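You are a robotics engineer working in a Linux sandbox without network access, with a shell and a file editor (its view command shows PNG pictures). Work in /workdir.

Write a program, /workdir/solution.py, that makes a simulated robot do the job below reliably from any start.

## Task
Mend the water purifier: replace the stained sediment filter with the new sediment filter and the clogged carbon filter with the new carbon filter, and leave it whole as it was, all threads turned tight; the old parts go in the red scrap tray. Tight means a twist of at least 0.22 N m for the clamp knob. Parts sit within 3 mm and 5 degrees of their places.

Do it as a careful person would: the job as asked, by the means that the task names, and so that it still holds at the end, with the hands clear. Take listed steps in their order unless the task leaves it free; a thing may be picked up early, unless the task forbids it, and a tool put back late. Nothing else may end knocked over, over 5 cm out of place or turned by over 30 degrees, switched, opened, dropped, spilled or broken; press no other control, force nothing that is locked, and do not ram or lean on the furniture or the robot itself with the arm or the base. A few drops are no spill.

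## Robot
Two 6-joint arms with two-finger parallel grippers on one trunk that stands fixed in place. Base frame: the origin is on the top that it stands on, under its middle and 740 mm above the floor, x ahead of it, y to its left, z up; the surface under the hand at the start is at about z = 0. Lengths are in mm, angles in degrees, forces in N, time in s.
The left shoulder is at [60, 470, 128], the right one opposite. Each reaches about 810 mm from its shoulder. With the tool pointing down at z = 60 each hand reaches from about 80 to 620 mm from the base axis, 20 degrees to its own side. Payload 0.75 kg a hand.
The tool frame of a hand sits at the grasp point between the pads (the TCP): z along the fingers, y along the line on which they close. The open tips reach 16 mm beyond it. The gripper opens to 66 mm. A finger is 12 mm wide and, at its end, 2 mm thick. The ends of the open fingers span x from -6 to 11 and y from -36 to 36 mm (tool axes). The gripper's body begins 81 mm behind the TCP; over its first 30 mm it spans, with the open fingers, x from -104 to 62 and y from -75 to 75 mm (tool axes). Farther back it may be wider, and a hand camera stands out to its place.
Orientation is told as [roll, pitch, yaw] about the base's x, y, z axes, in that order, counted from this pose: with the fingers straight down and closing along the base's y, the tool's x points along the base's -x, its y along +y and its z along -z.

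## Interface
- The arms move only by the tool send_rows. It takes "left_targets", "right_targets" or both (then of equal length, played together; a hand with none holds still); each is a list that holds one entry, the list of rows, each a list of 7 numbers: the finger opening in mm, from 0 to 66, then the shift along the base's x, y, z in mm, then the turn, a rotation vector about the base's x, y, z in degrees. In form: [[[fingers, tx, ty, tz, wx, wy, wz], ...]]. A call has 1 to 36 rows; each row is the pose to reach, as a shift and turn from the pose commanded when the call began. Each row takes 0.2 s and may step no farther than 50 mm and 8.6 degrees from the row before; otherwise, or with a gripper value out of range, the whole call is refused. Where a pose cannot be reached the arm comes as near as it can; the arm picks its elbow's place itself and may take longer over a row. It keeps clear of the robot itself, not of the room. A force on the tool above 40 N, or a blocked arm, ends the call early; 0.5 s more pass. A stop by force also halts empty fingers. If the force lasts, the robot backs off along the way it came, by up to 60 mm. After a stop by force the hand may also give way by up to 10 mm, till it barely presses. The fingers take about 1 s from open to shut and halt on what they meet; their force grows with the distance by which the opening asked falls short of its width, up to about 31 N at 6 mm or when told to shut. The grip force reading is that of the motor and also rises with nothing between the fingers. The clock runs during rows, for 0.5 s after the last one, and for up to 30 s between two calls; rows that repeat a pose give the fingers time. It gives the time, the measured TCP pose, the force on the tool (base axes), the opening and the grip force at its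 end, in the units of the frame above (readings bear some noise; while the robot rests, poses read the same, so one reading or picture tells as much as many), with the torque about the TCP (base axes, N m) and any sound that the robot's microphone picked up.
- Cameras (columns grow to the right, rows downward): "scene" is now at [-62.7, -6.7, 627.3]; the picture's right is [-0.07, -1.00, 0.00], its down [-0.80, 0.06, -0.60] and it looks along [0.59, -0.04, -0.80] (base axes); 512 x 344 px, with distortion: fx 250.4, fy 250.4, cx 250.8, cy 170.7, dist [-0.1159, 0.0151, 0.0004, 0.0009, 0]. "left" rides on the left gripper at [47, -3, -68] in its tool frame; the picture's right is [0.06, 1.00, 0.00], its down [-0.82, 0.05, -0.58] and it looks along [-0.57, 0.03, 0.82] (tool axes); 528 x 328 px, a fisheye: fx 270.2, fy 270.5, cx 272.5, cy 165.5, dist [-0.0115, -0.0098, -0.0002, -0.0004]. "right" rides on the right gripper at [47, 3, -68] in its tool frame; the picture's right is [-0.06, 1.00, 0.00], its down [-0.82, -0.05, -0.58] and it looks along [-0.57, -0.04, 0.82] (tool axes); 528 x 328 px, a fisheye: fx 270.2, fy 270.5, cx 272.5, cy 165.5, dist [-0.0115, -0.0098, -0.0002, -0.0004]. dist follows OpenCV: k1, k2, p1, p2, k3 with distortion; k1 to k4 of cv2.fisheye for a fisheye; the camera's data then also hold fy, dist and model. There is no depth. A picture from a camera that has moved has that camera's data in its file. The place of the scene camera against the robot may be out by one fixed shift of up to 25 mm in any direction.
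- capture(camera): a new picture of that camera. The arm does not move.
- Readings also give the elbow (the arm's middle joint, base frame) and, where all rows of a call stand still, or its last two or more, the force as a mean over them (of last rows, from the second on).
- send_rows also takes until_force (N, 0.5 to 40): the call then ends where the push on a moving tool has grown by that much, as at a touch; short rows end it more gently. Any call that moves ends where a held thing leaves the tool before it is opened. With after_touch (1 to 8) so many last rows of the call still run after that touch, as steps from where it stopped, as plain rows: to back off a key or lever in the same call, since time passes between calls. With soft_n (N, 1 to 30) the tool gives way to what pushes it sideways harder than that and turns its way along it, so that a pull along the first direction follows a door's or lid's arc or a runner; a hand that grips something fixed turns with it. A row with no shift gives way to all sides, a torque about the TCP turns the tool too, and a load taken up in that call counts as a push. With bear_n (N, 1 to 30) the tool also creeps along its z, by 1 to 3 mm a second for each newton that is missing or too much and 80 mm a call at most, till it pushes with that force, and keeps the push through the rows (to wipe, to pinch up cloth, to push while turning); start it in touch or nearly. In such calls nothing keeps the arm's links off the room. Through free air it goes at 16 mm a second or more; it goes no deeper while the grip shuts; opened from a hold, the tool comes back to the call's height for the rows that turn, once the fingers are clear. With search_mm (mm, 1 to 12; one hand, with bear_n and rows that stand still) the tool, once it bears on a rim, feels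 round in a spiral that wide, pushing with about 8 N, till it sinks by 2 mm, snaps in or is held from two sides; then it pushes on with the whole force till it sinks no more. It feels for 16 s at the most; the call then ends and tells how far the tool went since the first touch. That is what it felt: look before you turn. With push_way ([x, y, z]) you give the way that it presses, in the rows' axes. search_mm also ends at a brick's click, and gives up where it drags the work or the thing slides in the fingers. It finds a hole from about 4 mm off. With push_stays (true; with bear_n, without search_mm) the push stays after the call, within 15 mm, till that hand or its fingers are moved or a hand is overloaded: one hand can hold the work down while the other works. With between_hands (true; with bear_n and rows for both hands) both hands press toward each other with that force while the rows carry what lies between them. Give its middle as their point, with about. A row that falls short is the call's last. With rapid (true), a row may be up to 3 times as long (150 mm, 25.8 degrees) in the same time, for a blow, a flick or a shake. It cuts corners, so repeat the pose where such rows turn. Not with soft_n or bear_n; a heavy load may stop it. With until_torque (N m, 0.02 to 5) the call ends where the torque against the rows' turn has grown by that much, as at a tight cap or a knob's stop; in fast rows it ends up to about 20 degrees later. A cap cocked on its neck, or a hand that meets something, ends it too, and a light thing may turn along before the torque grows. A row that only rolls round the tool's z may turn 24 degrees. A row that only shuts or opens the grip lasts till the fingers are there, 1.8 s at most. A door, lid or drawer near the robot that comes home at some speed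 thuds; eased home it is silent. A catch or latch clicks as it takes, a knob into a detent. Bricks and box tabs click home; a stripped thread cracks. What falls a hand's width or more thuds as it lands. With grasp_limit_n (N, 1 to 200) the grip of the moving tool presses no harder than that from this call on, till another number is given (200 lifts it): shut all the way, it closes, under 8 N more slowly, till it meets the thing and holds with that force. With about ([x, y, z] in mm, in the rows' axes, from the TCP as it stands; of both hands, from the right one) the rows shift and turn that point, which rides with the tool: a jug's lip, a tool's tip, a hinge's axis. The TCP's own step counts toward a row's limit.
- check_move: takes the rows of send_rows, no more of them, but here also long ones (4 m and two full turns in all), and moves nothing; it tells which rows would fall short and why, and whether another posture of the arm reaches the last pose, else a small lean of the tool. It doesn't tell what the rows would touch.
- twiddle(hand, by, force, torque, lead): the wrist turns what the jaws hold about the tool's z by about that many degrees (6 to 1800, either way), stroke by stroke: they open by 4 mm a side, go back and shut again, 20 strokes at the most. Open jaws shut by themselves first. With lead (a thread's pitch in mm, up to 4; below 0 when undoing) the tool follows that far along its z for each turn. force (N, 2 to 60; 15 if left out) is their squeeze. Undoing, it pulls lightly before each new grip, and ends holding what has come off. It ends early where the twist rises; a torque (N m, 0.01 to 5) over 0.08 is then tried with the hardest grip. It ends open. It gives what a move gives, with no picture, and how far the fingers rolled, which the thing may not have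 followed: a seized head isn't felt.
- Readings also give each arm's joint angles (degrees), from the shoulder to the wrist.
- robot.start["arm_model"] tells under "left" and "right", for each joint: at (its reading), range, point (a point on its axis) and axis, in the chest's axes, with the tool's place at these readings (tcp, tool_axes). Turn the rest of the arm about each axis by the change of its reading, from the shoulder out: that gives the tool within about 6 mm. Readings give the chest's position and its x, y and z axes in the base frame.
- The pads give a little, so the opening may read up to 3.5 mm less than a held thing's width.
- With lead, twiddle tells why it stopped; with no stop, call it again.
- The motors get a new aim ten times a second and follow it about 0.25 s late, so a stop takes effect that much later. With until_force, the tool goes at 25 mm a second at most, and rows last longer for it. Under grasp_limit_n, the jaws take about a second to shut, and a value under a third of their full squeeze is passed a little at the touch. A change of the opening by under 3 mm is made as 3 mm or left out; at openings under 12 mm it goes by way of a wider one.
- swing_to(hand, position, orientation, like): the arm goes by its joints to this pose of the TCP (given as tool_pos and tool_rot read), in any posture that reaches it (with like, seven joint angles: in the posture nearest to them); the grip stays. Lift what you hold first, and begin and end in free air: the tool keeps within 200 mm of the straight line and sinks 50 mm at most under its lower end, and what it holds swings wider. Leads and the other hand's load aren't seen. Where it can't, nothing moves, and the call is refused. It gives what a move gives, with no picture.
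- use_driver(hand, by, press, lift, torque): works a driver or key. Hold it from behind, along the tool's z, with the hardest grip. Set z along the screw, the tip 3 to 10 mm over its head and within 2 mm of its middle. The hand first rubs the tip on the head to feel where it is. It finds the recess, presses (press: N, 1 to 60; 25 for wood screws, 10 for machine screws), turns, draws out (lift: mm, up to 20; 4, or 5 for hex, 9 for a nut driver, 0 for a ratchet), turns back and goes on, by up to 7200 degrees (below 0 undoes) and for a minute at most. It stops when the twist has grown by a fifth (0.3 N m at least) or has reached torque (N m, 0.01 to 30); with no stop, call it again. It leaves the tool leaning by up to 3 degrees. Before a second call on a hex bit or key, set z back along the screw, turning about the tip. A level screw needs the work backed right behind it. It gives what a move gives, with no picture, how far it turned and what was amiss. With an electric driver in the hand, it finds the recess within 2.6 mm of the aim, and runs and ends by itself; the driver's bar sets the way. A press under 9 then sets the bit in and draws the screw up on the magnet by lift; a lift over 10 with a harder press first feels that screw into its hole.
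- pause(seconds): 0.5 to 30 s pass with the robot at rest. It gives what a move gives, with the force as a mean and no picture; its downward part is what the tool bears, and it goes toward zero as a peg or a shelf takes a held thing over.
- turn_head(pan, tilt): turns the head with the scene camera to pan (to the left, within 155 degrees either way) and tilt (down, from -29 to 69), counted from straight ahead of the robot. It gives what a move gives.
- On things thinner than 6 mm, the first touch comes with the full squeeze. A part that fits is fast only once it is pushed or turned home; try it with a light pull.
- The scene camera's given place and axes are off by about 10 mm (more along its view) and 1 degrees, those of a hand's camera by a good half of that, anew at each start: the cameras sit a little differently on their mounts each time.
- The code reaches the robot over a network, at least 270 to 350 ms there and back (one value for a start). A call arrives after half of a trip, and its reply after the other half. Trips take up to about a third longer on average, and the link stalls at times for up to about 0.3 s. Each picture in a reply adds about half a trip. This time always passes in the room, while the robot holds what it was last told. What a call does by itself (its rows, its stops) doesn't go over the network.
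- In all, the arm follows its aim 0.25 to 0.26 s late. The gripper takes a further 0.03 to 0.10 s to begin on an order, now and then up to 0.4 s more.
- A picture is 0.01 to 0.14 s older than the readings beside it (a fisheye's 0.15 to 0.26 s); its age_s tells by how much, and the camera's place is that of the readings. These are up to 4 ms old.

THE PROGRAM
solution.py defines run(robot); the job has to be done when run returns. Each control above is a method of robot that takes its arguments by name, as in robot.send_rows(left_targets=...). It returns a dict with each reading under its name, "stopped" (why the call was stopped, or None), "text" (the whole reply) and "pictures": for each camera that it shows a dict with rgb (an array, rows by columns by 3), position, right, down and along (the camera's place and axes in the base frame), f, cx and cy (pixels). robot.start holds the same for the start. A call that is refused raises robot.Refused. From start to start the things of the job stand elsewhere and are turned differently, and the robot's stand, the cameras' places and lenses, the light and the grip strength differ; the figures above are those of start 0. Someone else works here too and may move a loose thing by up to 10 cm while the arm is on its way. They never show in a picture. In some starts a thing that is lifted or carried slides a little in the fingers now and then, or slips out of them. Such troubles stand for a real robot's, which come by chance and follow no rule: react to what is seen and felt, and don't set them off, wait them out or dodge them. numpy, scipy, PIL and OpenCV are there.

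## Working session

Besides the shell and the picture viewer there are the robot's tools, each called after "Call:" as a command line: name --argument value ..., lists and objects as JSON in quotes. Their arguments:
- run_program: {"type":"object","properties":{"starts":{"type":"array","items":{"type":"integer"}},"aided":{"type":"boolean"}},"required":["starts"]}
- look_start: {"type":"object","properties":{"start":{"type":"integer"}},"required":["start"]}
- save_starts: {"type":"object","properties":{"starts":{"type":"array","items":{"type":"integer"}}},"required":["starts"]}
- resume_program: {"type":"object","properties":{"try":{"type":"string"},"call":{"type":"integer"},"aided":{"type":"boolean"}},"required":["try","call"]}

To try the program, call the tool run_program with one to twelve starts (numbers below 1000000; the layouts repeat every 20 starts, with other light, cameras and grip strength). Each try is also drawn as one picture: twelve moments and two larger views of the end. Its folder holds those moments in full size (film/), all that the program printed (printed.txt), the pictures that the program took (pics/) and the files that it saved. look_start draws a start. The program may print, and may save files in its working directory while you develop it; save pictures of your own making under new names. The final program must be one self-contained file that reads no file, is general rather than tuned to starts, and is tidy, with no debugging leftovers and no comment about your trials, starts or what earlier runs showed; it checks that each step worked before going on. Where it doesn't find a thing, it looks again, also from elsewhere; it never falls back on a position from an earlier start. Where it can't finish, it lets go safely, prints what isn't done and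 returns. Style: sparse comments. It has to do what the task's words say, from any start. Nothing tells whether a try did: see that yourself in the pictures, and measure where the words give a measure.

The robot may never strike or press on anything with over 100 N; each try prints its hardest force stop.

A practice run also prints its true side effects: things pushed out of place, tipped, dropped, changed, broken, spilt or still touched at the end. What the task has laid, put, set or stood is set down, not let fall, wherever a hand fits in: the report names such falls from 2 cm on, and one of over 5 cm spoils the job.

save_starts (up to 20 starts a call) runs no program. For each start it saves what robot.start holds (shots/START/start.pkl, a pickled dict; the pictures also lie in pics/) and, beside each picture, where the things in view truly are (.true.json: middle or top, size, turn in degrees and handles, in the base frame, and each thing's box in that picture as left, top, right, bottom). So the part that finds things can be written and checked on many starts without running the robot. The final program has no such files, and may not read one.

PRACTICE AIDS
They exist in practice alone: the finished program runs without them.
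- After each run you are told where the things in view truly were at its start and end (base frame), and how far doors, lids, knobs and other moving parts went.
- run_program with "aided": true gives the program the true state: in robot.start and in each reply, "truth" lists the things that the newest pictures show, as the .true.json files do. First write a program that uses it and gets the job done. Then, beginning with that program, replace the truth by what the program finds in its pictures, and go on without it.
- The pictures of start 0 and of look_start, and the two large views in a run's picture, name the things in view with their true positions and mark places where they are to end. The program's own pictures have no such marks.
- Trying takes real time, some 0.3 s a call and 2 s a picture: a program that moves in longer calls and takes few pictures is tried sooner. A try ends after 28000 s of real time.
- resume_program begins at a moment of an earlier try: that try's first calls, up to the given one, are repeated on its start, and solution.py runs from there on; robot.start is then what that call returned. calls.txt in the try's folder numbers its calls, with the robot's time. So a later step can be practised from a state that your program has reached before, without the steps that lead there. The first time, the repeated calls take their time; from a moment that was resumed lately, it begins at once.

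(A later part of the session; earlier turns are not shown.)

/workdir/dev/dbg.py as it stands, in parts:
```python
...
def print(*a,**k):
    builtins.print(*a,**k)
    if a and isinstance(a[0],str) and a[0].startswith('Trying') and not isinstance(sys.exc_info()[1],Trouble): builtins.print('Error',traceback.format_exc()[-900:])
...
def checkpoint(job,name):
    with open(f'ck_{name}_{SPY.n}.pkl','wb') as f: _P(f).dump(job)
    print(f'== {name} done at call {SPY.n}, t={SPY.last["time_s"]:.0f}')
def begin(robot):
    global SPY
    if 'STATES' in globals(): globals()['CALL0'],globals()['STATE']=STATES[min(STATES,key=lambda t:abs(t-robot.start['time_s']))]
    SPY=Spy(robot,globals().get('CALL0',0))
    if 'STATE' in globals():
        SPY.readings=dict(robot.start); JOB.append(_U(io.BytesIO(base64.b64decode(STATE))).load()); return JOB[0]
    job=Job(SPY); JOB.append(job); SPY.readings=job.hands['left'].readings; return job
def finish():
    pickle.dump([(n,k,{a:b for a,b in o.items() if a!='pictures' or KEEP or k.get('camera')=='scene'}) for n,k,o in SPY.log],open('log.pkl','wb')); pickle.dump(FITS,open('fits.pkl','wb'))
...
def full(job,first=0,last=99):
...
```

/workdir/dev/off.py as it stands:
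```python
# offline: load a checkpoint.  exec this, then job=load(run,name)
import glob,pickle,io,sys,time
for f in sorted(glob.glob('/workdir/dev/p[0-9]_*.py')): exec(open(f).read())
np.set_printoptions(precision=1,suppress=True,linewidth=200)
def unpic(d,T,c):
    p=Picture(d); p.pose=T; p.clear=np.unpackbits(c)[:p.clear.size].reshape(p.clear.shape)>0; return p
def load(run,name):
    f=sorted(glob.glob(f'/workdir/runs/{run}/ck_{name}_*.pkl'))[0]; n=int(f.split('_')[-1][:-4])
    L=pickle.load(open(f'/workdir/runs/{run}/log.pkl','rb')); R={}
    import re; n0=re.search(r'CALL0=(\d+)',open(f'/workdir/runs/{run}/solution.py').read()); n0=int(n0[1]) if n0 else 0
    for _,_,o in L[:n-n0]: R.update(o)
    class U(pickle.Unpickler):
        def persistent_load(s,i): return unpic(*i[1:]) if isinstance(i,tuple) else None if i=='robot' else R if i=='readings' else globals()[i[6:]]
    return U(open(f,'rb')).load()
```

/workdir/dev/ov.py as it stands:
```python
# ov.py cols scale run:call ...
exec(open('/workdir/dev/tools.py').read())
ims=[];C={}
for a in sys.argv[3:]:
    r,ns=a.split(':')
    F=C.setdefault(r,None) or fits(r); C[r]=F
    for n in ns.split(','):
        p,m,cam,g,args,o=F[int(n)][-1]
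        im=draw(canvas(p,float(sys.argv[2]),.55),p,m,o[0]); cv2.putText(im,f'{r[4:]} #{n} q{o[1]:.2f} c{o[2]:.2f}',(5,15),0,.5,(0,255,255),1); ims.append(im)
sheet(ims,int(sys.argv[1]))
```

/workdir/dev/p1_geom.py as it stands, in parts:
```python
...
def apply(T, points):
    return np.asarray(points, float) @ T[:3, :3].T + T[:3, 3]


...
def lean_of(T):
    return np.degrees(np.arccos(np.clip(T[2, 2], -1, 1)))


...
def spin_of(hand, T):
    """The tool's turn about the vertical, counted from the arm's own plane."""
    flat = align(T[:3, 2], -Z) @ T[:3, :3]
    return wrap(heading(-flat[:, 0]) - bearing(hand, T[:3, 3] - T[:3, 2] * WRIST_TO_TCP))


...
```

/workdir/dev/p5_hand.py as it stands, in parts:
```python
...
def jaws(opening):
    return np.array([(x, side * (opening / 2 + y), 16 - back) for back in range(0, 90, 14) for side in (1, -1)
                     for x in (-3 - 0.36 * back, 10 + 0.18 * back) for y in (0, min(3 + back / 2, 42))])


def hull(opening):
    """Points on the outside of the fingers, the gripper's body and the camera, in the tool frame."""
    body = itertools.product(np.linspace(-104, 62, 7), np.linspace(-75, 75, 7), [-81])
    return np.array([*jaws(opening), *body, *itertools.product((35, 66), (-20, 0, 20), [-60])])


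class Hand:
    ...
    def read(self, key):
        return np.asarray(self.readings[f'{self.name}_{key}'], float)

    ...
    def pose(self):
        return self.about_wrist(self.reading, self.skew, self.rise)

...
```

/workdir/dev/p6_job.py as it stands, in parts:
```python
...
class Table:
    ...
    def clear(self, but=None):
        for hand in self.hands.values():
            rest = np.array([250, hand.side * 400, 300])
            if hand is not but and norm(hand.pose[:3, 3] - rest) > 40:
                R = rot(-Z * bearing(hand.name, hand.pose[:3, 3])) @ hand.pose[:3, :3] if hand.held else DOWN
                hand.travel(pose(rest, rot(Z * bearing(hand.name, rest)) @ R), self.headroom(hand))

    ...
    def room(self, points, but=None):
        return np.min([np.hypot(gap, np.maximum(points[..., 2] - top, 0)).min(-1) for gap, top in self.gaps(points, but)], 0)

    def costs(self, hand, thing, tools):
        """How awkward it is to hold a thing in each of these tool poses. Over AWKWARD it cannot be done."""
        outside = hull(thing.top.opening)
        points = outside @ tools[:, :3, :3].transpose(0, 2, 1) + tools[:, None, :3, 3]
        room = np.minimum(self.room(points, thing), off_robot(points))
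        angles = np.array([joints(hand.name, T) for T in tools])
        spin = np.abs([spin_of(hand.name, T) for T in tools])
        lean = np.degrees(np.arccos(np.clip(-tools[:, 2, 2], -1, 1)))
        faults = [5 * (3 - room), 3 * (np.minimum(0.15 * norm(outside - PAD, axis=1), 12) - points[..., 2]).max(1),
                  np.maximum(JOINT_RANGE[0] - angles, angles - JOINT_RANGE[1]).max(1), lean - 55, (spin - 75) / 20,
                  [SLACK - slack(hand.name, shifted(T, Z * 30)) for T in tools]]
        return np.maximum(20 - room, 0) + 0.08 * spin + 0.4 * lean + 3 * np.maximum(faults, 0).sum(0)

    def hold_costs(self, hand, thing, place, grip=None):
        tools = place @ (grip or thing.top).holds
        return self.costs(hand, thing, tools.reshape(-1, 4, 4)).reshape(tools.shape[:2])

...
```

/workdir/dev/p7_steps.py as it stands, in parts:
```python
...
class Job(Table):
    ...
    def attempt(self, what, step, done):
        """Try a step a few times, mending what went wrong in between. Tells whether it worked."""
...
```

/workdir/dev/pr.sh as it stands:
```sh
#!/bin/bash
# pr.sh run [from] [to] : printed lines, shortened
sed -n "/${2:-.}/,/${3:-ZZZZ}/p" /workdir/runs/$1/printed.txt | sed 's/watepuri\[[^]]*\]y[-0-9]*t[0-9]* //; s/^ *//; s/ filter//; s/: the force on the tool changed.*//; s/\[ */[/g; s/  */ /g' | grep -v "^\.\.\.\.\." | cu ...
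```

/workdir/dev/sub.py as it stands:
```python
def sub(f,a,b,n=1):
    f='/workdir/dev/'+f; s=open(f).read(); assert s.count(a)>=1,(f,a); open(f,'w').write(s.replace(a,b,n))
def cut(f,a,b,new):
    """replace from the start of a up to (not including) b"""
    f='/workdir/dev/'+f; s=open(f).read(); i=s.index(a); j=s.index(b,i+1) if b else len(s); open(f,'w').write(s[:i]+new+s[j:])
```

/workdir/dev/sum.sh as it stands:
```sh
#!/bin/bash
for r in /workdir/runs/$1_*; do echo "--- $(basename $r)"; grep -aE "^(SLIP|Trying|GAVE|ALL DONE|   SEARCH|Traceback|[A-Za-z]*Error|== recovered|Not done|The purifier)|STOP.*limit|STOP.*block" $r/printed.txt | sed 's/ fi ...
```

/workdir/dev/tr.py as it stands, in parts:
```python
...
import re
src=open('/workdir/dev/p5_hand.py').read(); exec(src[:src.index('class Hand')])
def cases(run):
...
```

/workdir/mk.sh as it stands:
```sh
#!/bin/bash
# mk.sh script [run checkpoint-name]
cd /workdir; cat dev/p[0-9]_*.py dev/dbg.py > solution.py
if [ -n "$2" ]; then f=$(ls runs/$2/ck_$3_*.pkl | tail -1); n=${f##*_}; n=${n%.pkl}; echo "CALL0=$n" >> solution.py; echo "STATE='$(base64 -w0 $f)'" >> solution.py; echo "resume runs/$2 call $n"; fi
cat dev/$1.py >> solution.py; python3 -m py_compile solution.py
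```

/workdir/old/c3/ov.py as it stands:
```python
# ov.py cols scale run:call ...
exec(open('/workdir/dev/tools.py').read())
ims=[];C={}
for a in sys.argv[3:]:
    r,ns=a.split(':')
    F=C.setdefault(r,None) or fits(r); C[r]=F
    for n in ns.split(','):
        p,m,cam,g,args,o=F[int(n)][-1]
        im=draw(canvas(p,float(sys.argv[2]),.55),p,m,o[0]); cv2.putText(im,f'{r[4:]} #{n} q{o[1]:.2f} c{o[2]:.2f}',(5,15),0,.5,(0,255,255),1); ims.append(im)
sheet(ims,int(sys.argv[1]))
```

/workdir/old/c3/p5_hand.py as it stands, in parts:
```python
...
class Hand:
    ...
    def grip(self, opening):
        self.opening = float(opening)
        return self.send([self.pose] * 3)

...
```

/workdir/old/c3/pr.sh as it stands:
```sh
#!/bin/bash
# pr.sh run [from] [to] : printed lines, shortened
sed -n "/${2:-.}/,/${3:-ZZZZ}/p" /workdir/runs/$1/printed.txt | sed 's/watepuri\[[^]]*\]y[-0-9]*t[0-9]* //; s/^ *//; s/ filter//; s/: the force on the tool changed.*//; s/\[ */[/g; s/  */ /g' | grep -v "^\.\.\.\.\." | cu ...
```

```bash
cd /workdir && python3 - <<'E'
import pickle
L=pickle.load(open('runs/077_start77/log.pkl','rb'))
for i in range(184,193):
    n,k,o=L[i-157]; print(i,n,o.get('right_tool_pos'),o.get('right_gripper_width'),o.get('right_contact_force'),[(t['name'][:8],t['centre'],t.get('tilt')) for t in o.get('truth',[]) if t['name'][:4] in('clog','memb','wate')], 'thud' in o['text'])
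E
python3 dev/ov.py 3 1.1 077_start77:181,185,187; python3 - <<'E'
import cv2,numpy as np
a=cv2.imread('/workdir/v/m.png'); b=[cv2.imread(f'/workdir/runs/077_start77/hunt_{n}.png') for n in (193,195)]
b=np.hstack([cv2.resize(x,(a.shape[1]//2,int(a.shape[1]//2*.62))) for x in b])
cv2.imwrite('/workdir/v/m.png',np.vstack([a[:,:b.shape[1]],b]))
E
```

```text
184 send_rows [298.0, -94.2, 122.0] 65.9 [-0.7, -0.9, -0.8] [('water pu', [301.0, -95.0, 83.0], 0), ('membrane', [344.0, -106.0, 78.0], 6), ('clogged ', [285.0, -98.0, 79.0], 31)] False
185 capture None None None [('water pu', [301.0, -95.0, 83.0], 0), ('membrane', [344.0, -106.0, 78.0], 6), ('clogged ', [285.0, -98.0, 79.0], 31)] False
186 send_rows [298.2, -94.3, 118.4] 65.9 [1.7, 4.0, -0.4] [('water pu', [301.0, -95.0, 83.0], 0), ('membrane', [344.0, -106.0, 78.0], 6), ('clogged ', [285.0, -98.0, 79.0], 31)] False
187 capture None None None [('water pu', [301.0, -95.0, 83.0], 0), ('membrane', [344.0, -106.0, 78.0], 6), ('clogged ', [285.0, -98.0, 79.0], 31)] False
188 send_rows [296.6, -88.2, 118.1] 11.6 [2.3, 7.9, 0.3] [('water pu', [296.0, -114.0, 83.0], 0), ('membrane', [405.0, -194.0, 22.0], 90), ('clogged ', [291.0, -115.0, 60.0], 90)] False
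189 send_rows [296.1, -88.5, 119.7] 63.6 [-0.2, -1.1, 0.2] [('water pu', [296.0, -114.0, 83.0], 0), ('membrane', [405.0, -194.0, 22.0], 90), ('clogged ', [291.0, -115.0, 60.0], 90)] False
190 send_rows [298.0, -85.8, 165.8] 63.6 [-4.6, -8.7, -2.4] [('water pu', [296.0, -114.0, 83.0], 0), ('membrane', [405.0, -194.0, 22.0], 90), ('clogged ', [291.0, -115.0, 60.0], 90)] False
191 send_rows [295.0, -89.6, 257.6] 63.6 [-6.0, -10.3, -6.1] [('water pu', [296.0, -114.0, 83.0], 0), ('membrane', [405.0, -194.0, 22.0], 90), ('clogged ', [291.0, -115.0, 60.0], 90)] False
192 send_rows [243.8, -389.4, 306.2] 63.6 [3.1, 2.4, 2.9] [('water pu', [296.0, -114.0, 83.0], 0), ('membrane', [405.0, -194.0, 22.0], 90), ('clogged ', [291.0, -115.0, 60.0], 90)] False
```

View /workdir/v/m.png

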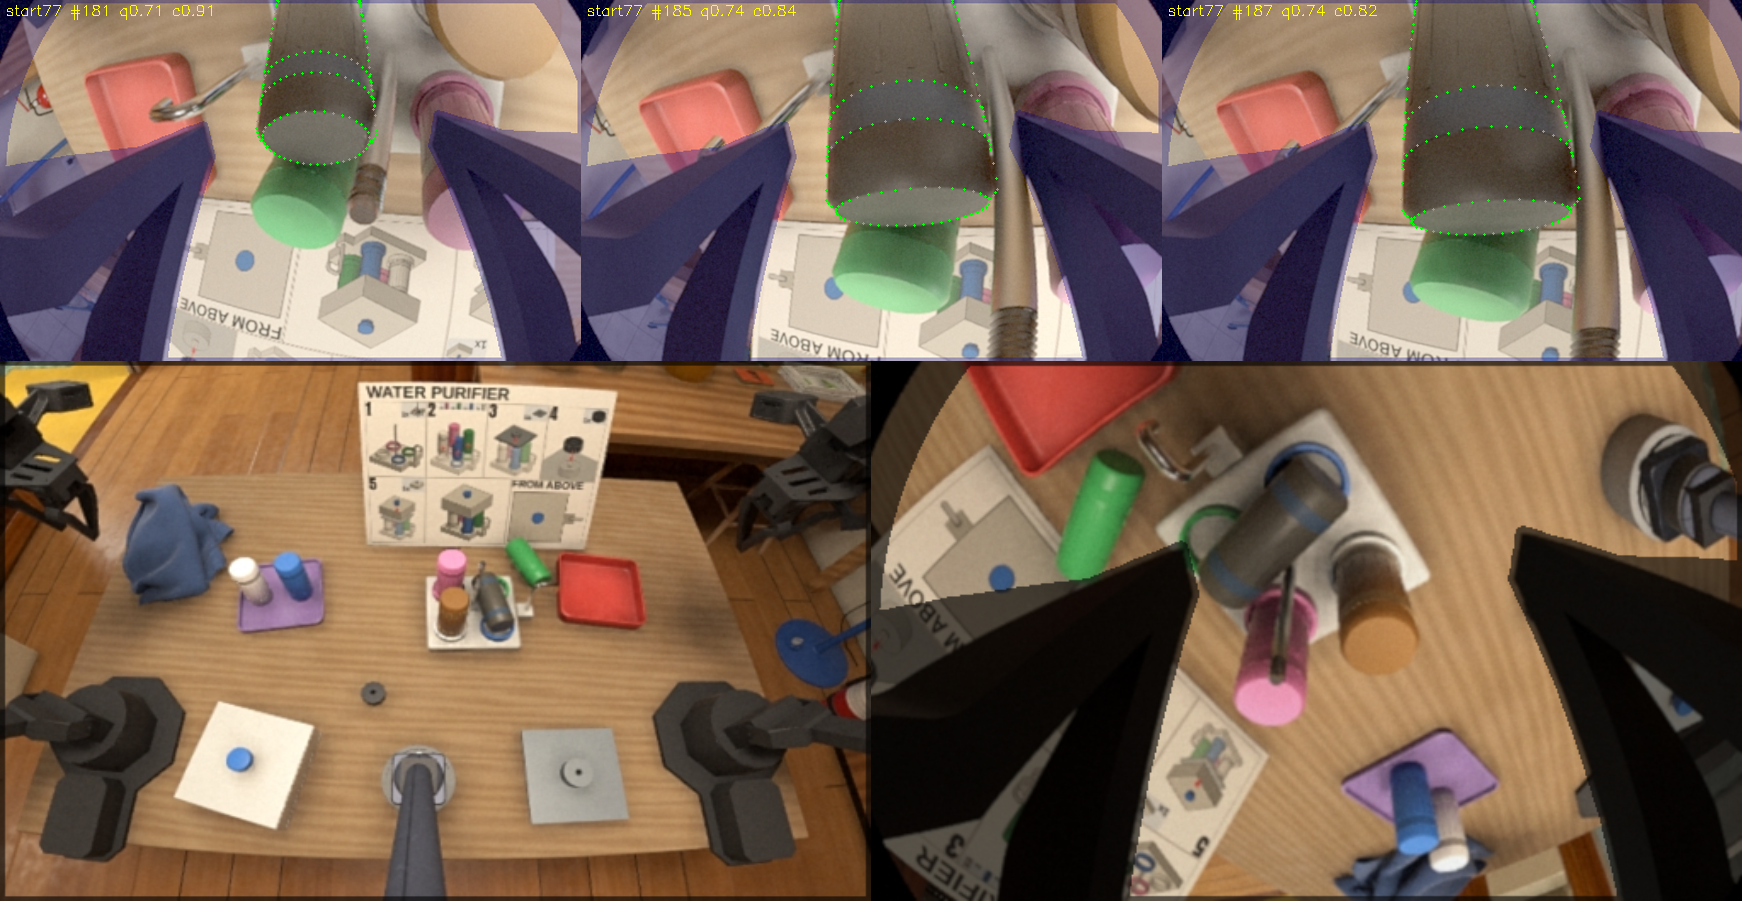

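```bash
cd /workdir && cat > /tmp/e.py <<'E'
exec(open('/workdir/dev/sub.py').read())
sub('p6_job.py','''        outside = hull(thing.top.opening)
''','''        outside = np.vstack([hull(thing.top.opening), jaws(thing.top.width)])
''')
E
python3 /tmp/e.py; cat > /tmp/t6.py <<'E'
exec(open('/workdir/dev/off.py').read())
def loadn(f):
    class U(pickle.Unpickler):
        def persistent_load(s,i): return unpic(*i[1:]) if isinstance(i,tuple) else None if i=='robot' else {} if i=='readings' else globals()[i[6:]]
    return U(open(f,'rb')).load()
job=loadn('/workdir/runs/077_start77/ck_trouble_188.pkl'); th=job.old['carbon']; print(th.pose, job.purifier.pose)
for h in job.hands.values():
    c=job.hold_costs(h,th,th.pose); print(h.name,c.min(1).round(),c.argmin(1))
    T=th.pose@th.top.holds[np.unravel_index(c.argmin(),c.shape)]
    print(job.room(apply(T,hull(64)),th),job.room(apply(T,jaws(44)),th),spin_of(h.name,T),180-lean_of(T))
    print(job.hold_costs(h,th,th.pose,th.fallen).min())
E
python3 /tmp/t6.py
```

```text
[[   0.8   -0.2    0.5  265.4]
 [   0.2    1.     0.1 -107.8]
 [  -0.5    0.     0.8   37. ]
 [   0.     0.     0.     1. ]] [[ -0.    1.    0.  309.3]
 [ -1.   -0.    0.  -72.2]
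 [  0.    0.    1.    0. ]
 [  0.    0.    0.    1. ]]
left [244. 322. 253. 132. 105. 106. 107. 121. 102.  96.  89. 162. 260. 326. 244. 128.  90.  86.  82.  79.  78.  77.  47. 119.] [23  4  1  1  3  4  4  0  4  2  0  0  0 16 23 20 18 17 16 16 17 18 20 23]
1.8581292875590343 1.8601738297080486 56.27206534789468 18.444223947683184
89.75145062645144
right [ 69.  71.  72.  75.  78.  81.  82.  83.  84.  84.  76.  85.  86.  93. 131. 103. 100.  98.  95.  91.  87.  81.  49.  72.] [18 18 17 16 14 12 10  7  5  3  2  2  2  2 13  3  6  8 10 12 14 15 20 18]
1.8581292875590343 1.8601738297080486 -73.55641307276845 18.444223947683184
77.2898659249513
```

```bash
cd /workdir && cat > /tmp/e.py <<'E'
exec(open('/workdir/dev/sub.py').read())
sub('p6_job.py','''        outside = np.vstack([hull(thing.top.opening), jaws(thing.top.width)])
''','''        outside = np.vstack([hull(thing.top.opening), bite(thing.top)])
''')
sub('p5_hand.py','''def hull(opening):''','''def bite(grip):
    """Points in the space that the finger tips sweep as they close."""
    across = np.outer((0.5, -0.5), np.linspace(grip.width, grip.opening, 3))
    return np.array(list(itertools.product((-3, 3.5, 10), across.flat, (2, 16))))


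def hull(opening):''')
E
python3 /tmp/e.py; python3 /tmp/t6.py | tail -6
```

```text
left [244. 322. 253. 132. 105. 106. 107. 121. 102.  96.  89. 162. 260. 326. 244. 128.  90.  86.  82.  79.  78.  77.  77. 119.] [23  4  1  1  3  4  4  0  4  2  0  0  0 16 23 20 18 17 16 16 17 18 20 23]
1.8581292875590343 1.8601738297080486 56.27206534789468 18.444223947683184
89.75145062645144
right [ 69.  71.  72.  75.  78.  81.  82.  83.  84.  84.  85.  85.  86.  93. 131. 103. 100.  98.  95.  91.  87.  81.  77.  72.] [18 18 17 16 14 12 10  7  5  3  2  2  2  2 13  3  6  8 10 12 14 15 17 18]
0.0 0.0 -41.92615511459161 0.7135511143482347
77.2898659249513
```

```bash
cd /workdir && cat > dev/g12.py <<'E'
def run(robot):
    job=begin(robot); rng=np.random.default_rng(int(robot.start['pictures']['scene']['rgb'].sum()))
    try:
        if 'STATE' not in globals(): full(job,0,4)
        for k in range(6):
            f=list(job.old.values())[k%2]; DROPS[f.name]=[round(rng.uniform(20,110))]; print('PLAN',f.name,DROPS)
            if not job.attempt('drop',functools.partial(job.discard,f),lambda: f in job.standing): print('GAVE UP'); break
            DROPS.clear()
            for g in (f,*job.old.values(),*job.kept.values()):
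                if not job.attempt('back',functools.partial(job.insert,g),lambda: g in job.purifier.parts): print('GAVE UP back'); return
            checkpoint(job,'loop')
    finally: finish(); print('\n'*2500)
E
./mk.sh g12
```

```text
(no output)
```

Call:
run_program --starts '[91,92,93,94]' --aided true

```text
start 91: the program ran to its end; ended at 2433 s after 712 calls; force stops 0; side effects: none; picture: runs/078_start91/film.png
truly, at the start (base frame, mm): water purifier middle [283.0, -79.0, 83.0], turned -83.0 degrees; new sediment filter middle [334.0, 329.0, 54.0], turned 177.0 degrees; new carbon filter middle [390.0, 261.0, 54.0], turned -84.0 degrees; purifier cover middle [280.0, -51.0, 164.0], turned -83.0 degrees; stained sediment filter middle [238.0, -18.0, 76.0], turned -83.0 degrees; clogged carbon filter middle [247.0, -94.0, 76.0], turned -83.0 degrees; scrap top [388.0, -345.0, 4.0], turned -118.0 degrees; red scrap tray middle [388.0, -345.0, 15.0], turned -118.0 degrees; purple spares tray middle [386.0, 296.0, 7.0], turned -84.0 degrees; purifier leaflet middle [607.0, -37.0, 133.0], turned -90.0 degrees
truly, at the end (base frame, mm): water purifier middle [283.0, -79.0, 83.0], turned -83.0 degrees; new sediment filter middle [334.0, 329.0, 54.0], turned 177.0 degrees; new carbon filter middle [390.0, 261.0, 54.0], turned -84.0 degrees; membrane filter middle [322.0, -85.0, 76.0], turned -83.0 degrees; mineral filter middle [313.0, -9.0, 76.0], turned -83.0 degrees; filter head middle [16.0, -227.0, 17.0], turned -47.0 degrees; purifier cover middle [19.0, 234.0, 39.0], turned -117.0 degrees; clamp knob middle [196.0, -289.0, 11.0], turned -102.0 degrees; stained sediment filter middle [238.0, -19.0, 76.0],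 turned 179.0 degrees; clogged carbon filter middle [247.0, -93.0, 76.0], turned -97.0 degrees; scrap top [388.0, -345.0, 4.0], turned -118.0 degrees; red scrap tray middle [388.0, -345.0, 15.0], turned -118.0 degrees; purple spares tray middle [386.0, 296.0, 7.0], turned -84.0 degrees; purifier leaflet middle [607.0, -37.0, 133.0], turned -90.0 degrees; blue shorts middle [511.0, 528.0, 34.0], its own corners (two of the hem, then the upper outer ends) [[521.0, 574.0, 1.0], [392.0, 565.0, 1.0], [393.0, 460.0, 6.0], [541.0, 435.0, 2.0]], the middle of its top edge [435.0, 508.0, 1.0], 18% lying open

start 92: the program ran to its end; ended at 2261 s after 698 calls; force stops 0; side effects: none; picture: runs/078_start92/film.png
truly, at the start (base frame, mm): water purifier middle [221.0, -52.0, 83.0], turned -75.0 degrees; new sediment filter middle [325.0, 322.0, 54.0], turned -88.0 degrees; new carbon filter middle [368.0, 251.0, 54.0], turned -74.0 degrees; purifier cover middle [214.0, -25.0, 164.0], turned -75.0 degrees; stained sediment filter middle [168.0, 2.0, 76.0], turned -75.0 degrees; clogged carbon filter middle [187.0, -72.0, 76.0], turned -75.0 degrees; scrap top [370.0, -280.0, 4.0], turned -96.0 degrees; red scrap tray middle [370.0, -280.0, 15.0], turned -96.0 degrees; purple spares tray middle [358.0, 285.0, 7.0], turned -74.0 degrees; purifier leaflet middle [592.0, -3.0, 133.0], turned -89.0 degrees
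truly, at the end (base frame, mm): water purifier middle [221.0, -52.0, 83.0], turned -75.0 degrees; new sediment filter middle [325.0, 322.0, 54.0], turned -88.0 degrees; new carbon filter middle [368.0, 251.0, 54.0], turned -74.0 degrees; membrane filter middle [261.0, -52.0, 76.0], turned -75.0 degrees; mineral filter middle [241.0, 21.0, 76.0], turned -75.0 degrees; filter head middle [21.0, -205.0, 17.0], turned -46.0 degrees; purifier cover middle [3.0, 220.0, 39.0], turned -94.0 degrees; clamp knob middle [217.0, -296.0, 11.0], turned -152.0 degrees; stained sediment filter middle [167.0, 1.0, 76.0], turned -127.0 degrees; clogged carbon filter middle [187.0, -72.0, 76.0], turned 53.0 degrees; scrap top [370.0, -280.0, 4.0], turned -96.0 degrees; red scrap tray middle [370.0, -280.0, 15.0], turned -96.0 degrees; purifier leaflet middle [592.0, -3.0, 133.0], turned -89.0 degrees; purple spares tray middle [358.0, 285.0, 7.0], turned -74.0 degrees

start 93: the program ran to its end; ended at 2222 s after 660 calls; force stops 0; side effects: none; picture: runs/078_start93/film.png
truly, at the start (base frame, mm): water purifier middle [197.0, 10.0, 83.0], turned -134.0 degrees; new sediment filter middle [347.0, 273.0, 54.0], turned 152.0 degrees; new carbon filter middle [386.0, 204.0, 54.0], turned -91.0 degrees; membrane filter middle [218.0, -24.0, 76.0], turned -134.0 degrees; mineral filter middle [270.0, 31.0, 76.0], turned -134.0 degrees; purifier cover middle [216.0, 30.0, 164.0], turned -134.0 degrees; stained sediment filter middle [215.0, 83.0, 76.0], turned -134.0 degrees; clogged carbon filter middle [163.0, 28.0, 76.0], turned -134.0 degrees; scrap top [340.0, -267.0, 4.0], turned -81.0 degrees; purple spares tray middle [386.0, 240.0, 7.0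], turned -91.0 degrees; red scrap tray middle [340.0, -267.0, 15.0], turned -81.0 degrees; purifier leaflet middle [615.0, -100.0, 133.0], turned -94.0 degrees
truly, at the end (base frame, mm): water purifier middle [198.0, 10.0, 83.0], turned -134.0 degrees; new sediment filter middle [347.0, 273.0, 54.0], turned 152.0 degrees; new carbon filter middle [386.0, 204.0, 54.0], turned -91.0 degrees; membrane filter middle [218.0, -24.0, 76.0], turned -134.0 degrees; mineral filter middle [270.0, 31.0, 76.0], turned -134.0 degrees; filter head middle [12.0, 228.0, 17.0], turned -152.0 degrees; purifier cover middle [17.0, -233.0, 39.0], turned -86.0 degrees; clamp knob middle [205.0, 287.0, 11.0], turned -174.0 degrees; stained sediment filter middle [215.0, 83.0, 76.0], turned 138.0 degrees; clogged carbon filter middle [108.0, -47.0, 22.0], turned -15.0 degrees; scrap top [340.0, -267.0, 4.0], turned -81.0 degrees; red scrap tray middle [340.0, -267.0, 15.0], turned -81.0 degrees; purple spares tray middle [386.0, 240.0, 7.0], turned -91.0 degrees; blue shorts middle [511.0, 478.0, 34.0], its own corners (two of the hem, then the upper outer ends) [[521.0, 524.0, 1.0], [392.0, 515.0, 1.0], [393.0, 410.0, 6.0], [541.0, 385.0, 2.0]], the middle of its top edge [435.0, 458.0, 1.0], 18% lying open

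start 94: the program ran to its end; ended at 1194 s after 340 calls; force stops 0; side effects: none; picture: runs/078_start94/film.png
truly, at the start (base frame, mm): water purifier middle [304.0, -10.0, 83.0], turned -70.0 degrees; new sediment filter middle [364.0, 335.0, 54.0], turned 40.0 degrees; new carbon filter middle [383.0, 266.0, 54.0], turned -89.0 degrees; purifier cover middle [295.0, 16.0, 164.0], turned -70.0 degrees; stained sediment filter middle [246.0, 39.0, 76.0], turned -70.0 degrees; clogged carbon filter middle [272.0, -33.0, 76.0], turned -70.0 degrees; scrap top [324.0, -313.0, 4.0], turned -116.0 degrees; red scrap tray middle [324.0, -313.0, 15.0], turned -116.0 degrees; purple spares tray middle [382.0, 302.0, 7.0], turned -89.0 degrees; purifier leaflet middle [603.0, -51.0, 133.0], turned -88.0 degrees
truly, at the end (base frame, mm): water purifier middle [304.0, -10.0, 83.0], turned -70.0 degrees; new sediment filter middle [364.0, 335.0, 54.0], turned 40.0 degrees; new carbon filter middle [383.0, 266.0, 54.0], turned -89.0 degrees; membrane filter middle [343.0, -7.0, 76.0], turned -70.0 degrees; mineral filter middle [318.0, 65.0, 76.0], turned -70.0 degrees; filter head middle [18.0, 217.0, 17.0], turned -89.0 degrees; purifier cover middle [32.0, -235.0, 39.0], turned -31.0 degrees; clamp knob middle [196.0, 273.0, 11.0], turned -113.0 degrees; stained sediment filter middle [246.0, 39.0, 76.0], turned 164.0 degrees; clogged carbon filter middle [177.0, -81.0, 22.0], turned -57.0 degrees; scrap top [324.0, -313.0, 4.0], turned -116.0 degrees; red scrap tray middle [324.0, -313.0, 15.0], turned -116.0 degrees; purifier leaflet middle [603.0, -51.0, 133.0], turned -88.0 degrees; purple spares tray middle [382.0, 302.0, 7.0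], turned -89.0 degrees
```

```bash
cd /workdir; dev/sum.sh 078
```

```text
--- 078_start91
ALL DONE
SLIP 150 stained sediment at [197.3 -28.4 53.3] t=392 w 0.0
 SEARCH #158 151s stained sediment [139.2 86.6 22.1] lean 90 staisedi[141, 89, 22]y-143t90
== recovered 198, t=558
SLIP 247 clogged carbon at [227.9 -181.2 44.3] t=707 w 0.0
 SEARCH #259 160s clogged carbon [190. -200.6 24.2] lean 87 clogcarb[180, -213, 22]y-25t90
== recovered 299, t=896
SLIP 339 stained sediment at [209.1 8.4 59.5] t=1029 w 0.0
 SEARCH #346 96s stained sediment [240.3 -17.5 75.8] lean 178 staisedi[238, -18, 76]y144t180
SLIP 362 stained sediment at [205.9 97.9 28.2] t=1142 stopped in row 6 (left hand): the held thing left the tool; w 0.0
 SEARCH #379 130s stained sediment [209.2 29.9 59.6] lean 55 staisedi[198, 43, 50]y147t180
Trying to drop: the stained sediment is not where it was seen.
 SEARCH #406 112s stained sediment [220. 14.7 60.9] lean 50 staisedi[198, 43, 50]y147t180
Trying to drop: list index out of range.
Error ne 1094, in way_up
IndexError: list index out of range
 SEARCH #412 73s stained sediment [204. 28.6 53.6] lean 157 staisedi[198, 43, 50]y147t180
== recovered 442, t=1492
SLIP 485 clogged carbon at [230.4 -175.5 62.2] t=1622 w 0.0
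 SEARCH #499 156s clogged carbon [181.1 -222.8 22.3] lean 90 clogcarb[176, -226, 22]y156t90
== recovered 540, t=1836
SLIP 576 stained sediment at [209.7 9.5 60.9] t=1957 w 0.0
 SEARCH #587 150s stained sediment [238. -20.6 77.9] lean 178 staisedi[238, -18, 76]y178t180
== recovered 613, t=2121
SLIP 655 clogged carbon at [254. -89.9 57.2] t=2241 w 0.0
 SEARCH #662 72s clogged carbon [251.4 -91.6 76. ] lean 2 clogcarb[247, -93, 76]y-98t0
== recovered 684, t=2349
--- 078_start92
ALL DONE
SLIP 146 stained sediment at [165.3 3. 52.5] t=393 w 0.0
 SEARCH #154 173s stained sediment [183.8 13. 79. ] lean 176 staisedi[168, 1, 76]y-78t0
== recovered 182, t=527
SLIP 218 clogged carbon at [163.6 -102.1 57.4] t=636 w 0.0
 SEARCH #230 184s clogged carbon [226.8 -203.7 22.1] lean 90 clogcarb[227, -209, 22]y-30t90
== recovered 271, t=813
SLIP 312 stained sediment at [132.9 14.2 95.3] t=953 w 0.0
 SEARCH #320 122s stained sediment [81.7 70.5 22.1] lean 90 staisedi[63, 66, 22]y-123t90
== recovered 367, t=1138
SLIP 408 clogged carbon at [172.7 -150.1 60. ] t=1256 w 0.0
 SEARCH #434 185s clogged carbon [153. -293.7 23.7] lean 92 clogcarb[153, -296, 22]y-40t90
== recovered 475, t=1502
SLIP 518 stained sediment at [135. 11.7 95.5] t=1660 w 0.0
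 SEARCH #526 116s stained sediment [78.4 77.4 22.1] lean 90 staisedi[59, 73, 22]y-125t90
== recovered 578, t=1869
SLIP 617 clogged carbon at [182.3 -177. 45.6] t=1991 w 0.0
 SEARCH #629 130s clogged carbon [192.8 -216.5 22. ] lean 90 clogcarb[194, -220, 22]y15t90
== recovered 673, t=2182
--- 078_start93
ALL DONE
SLIP 145 stained sediment at [148.9 116.1 42.5] t=382 w 0.0
 SEARCH #153 188s stained sediment [207.1 211.4 22.3] lean 90 staisedi[201, 214, 22]y-174t90
== recovered 191, t=542
SLIP 251 clogged carbon at [124.4 30.6 109.9] t=720 w 0.0
 SEARCH #259 160s clogged carbon [92.3 128.2 22.5] lean 89 clogcarb[88, 131, 22]y67t90
== recovered 296, t=876
SLIP 355 stained sediment at [221.5 83.1 57.1] t=1047 w 0.0
 SEARCH #363 126s stained sediment [221.2 81.7 75.7] lean 2 staisedi[215, 83, 76]y115t180
== recovered 390, t=1172
SLIP 429 clogged carbon at [135.8 29. 51.8] t=1292 w 0.0
 SEARCH #437 122s clogged carbon [166.8 26. 76.2] lean 178 clogcarb[162, 28, 76]y-102t180
== recovered 465, t=1426
SLIP 533 stained sediment at [219.2 123.3 57.8] t=1630 w 0.0
 SEARCH #541 132s stained sediment [221. 82.1 76.5] lean 178 staisedi[216, 83, 76]y138t180
== recovered 568, t=1761
SLIP 609 clogged carbon at [124.8 29.1 128.9] t=1888 w 0.0
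 SEARCH #616 143s clogged carbon [114. -47.6 22.2] lean 90 clogcarb[108, -47, 22]y-15t90
Trying to drop: the right hand has no way to take the clogged carbon.
 SEARCH #626 126s clogged carbon [113.6 -47.6 22.1] lean 90 clogcarb[108, -47, 22]y-15t90
Trying to drop: the right hand has no way to take the clogged carbon.
 SEARCH #636 102s clogged carbon [114. -47.6 22. ] lean 90 clogcarb[108, -47, 22]y-15t90
Trying to drop: the right hand has no way to take the clogged carbon.
 SEARCH #646 91s clogged carbon [113.9 -47.5 22.1] lean 90 clogcarb[108, -47, 22]y-15t90
Trying to drop: the right hand has no way to take the clogged carbon.
 SEARCH #656 88s clogged carbon [114.1 -47.7 22.3] lean 90 clogcarb[108, -47, 22]y-15t90
Trying to drop: the right hand has no way to take the clogged carbon.
GAVE UP
--- 078_start94
ALL DONE
SLIP 152 stained sediment at [194.4 66.3 59.6] t=396 w 0.0
 SEARCH #160 160s stained sediment [153.8 81.7 22. ] lean 90 staisedi[150, 85, 22]y-115t90
== recovered 202, t=573
SLIP 245 clogged carbon at [238.8 -62.1 55.9] t=705 w 0.0
 SEARCH #253 141s clogged carbon [161.9 -75.4 22.7] lean 91 clogcarb[177, -81, 22]y-57t90
Trying to drop: the clogged carbon is not where it was seen.
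 SEARCH #271 74s clogged carbon [161.8 -75.3 22.7] lean 91 clogcarb[177, -81, 22]y-57t90
Trying to drop: the clogged carbon is not where it was seen.
 SEARCH #289 88s clogged carbon [161.9 -75.3 22.7] lean 91 clogcarb[177, -81, 22]y-57t90
Trying to drop: the clogged carbon is not where it was seen.
 SEARCH #307 115s clogged carbon [161.5 -74.4 22.1] lean 90 clogcarb[177, -81, 22]y-57t90
Trying to drop: the clogged carbon is not where it was seen.
 SEARCH #326 104s clogged carbon [162.2 -75.2 22.2] lean 90 clogcarb[177, -81, 22]y-57t90
Trying to drop: the clogged carbon is not where it was seen.
GAVE UP
```

```bash
cd /workdir && W=200 dev/pr.sh 078_start94 | awk '/SLIP 245/{f=1} f' | head -24 | cut -c1-190; python3 dev/ov.py 3 1.1 078_start94:256,258,262,265,267,269 2>&1 | tail -1
```

```text
SLIP 245 clogged carbon at [238.8 -62.1 55.9] t=705 w 0.0
Trying to drop: the clogged carbon slipped out of the fingers.
== trouble done at call 245, t=705
hunt #250 49s at [239. -62. 156.] 0.54/0.00/0.0 [176. -72. 44.] l61 | 0.41/0.00/0.0 [170. -84. 24.] l92 | 0.38/0.00/0.0 [148. -82. 60.] l31 clogcarb[177, -81, 22]y-57t90
hunt #250 51s at [239. -62. 156.] 1.09/0.00/0.0 [176. -72. 44.] l61 | 0.81/0.00/0.0 [170. -84. 24.] l92 | 0.76/0.00/0.0 [153. -81. 58.] l36 clogcarb[177, -81, 22]y-57t90
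hunt #253 33s at [176. -72. 86.] 1.54/0.73/0.0 [162. -75. 22.] l91 | 1.53/0.73/0.0 [162. -75. 22.] l91 | 1.17/0.09/0.0 [191. -72. 34.] l59 clogcarb[177, -81, 22]y-57t90
SEARCH #253 141s clogged carbon [161.9 -75.4 22.7] lean 91 clogcarb[177, -81, 22]y-57t90
choose left clogged carbon cost 81 spin 95 lean 39 1.9s
choose left clogged carbon cost 20 spin 116 lean 11 0.1s
choose left clogged carbon cost 102 spin -47 lean 40 1.9s
choose left clogged carbon cost 6 spin -69 lean 1 0.1s
choose right clogged carbon cost 74 spin -31 lean 39 2.0s
choose right clogged carbon cost 8 spin -48 lean 11 0.1s
choose right clogged carbon cost 80 spin -69 lean 49 2.1s
choose right clogged carbon cost 21 spin 138 lean 1 0.1s
look #258 l clogged carbon ok q0.78 c0.23 2.0s [183.8 -84.4 22.2] l90 d [-0.3 19.5 -13.6 0.2 0.7 0. ] clogcarb[177, -81, 22]y-57t90
choose left clogged carbon cost 6 spin -71 lean 0 0.1s
look #260 l clogged carbon ok q0.51 c0.50 1.4s [198.9 -73.7 23.3] l92 d [-2.8 -1.2 -18.5 -0.2 1.8 -0.8] clogcarb[177, -81, 22]y-57t90
look #263 l clogged carbon FAIL q0.29 c0.92 1.2s [198.9 -73.7 23.3] l92 d [0. 0. -0. -0. 0. -0.] clogcarb[177, -81, 22]y-57t90
Trying to drop: the clogged carbon is not where it was seen.
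== trouble done at call 263, t=802
hunt #268 29s at [199. -74. 47.] 0.54/0.00/0.0 [176. -72. 45.] l61 | 0.41/0.00/0.0 [172. -84. 21.] l90 | 0.49/0.00/0.1 [170. -85. 23.] l57 clogcarb[177, -81, 22]y-57t90
hunt #268 25s at [199. -74. 47.] 1.07/0.00/0.0 [175. -72. 46.] l61 | 0.98/0.00/0.0 [178. -79. 26.] l55 | 0.83/0.00/0.0 [171. -84. 21.] l92 clogcarb[177, -81, 22]y-57t90
hunt #271 12s at [175. -72. 88.] 1.56/0.73/0.0 [162. -75. 22.] l91 | 1.55/0.71/0.0 [162. -75. 22.] l91 | 0.81/0.33/0.0 [167. -78. 40.] l59 clogcarb[177, -81, 22]y-57t90
KeyError: 256
```

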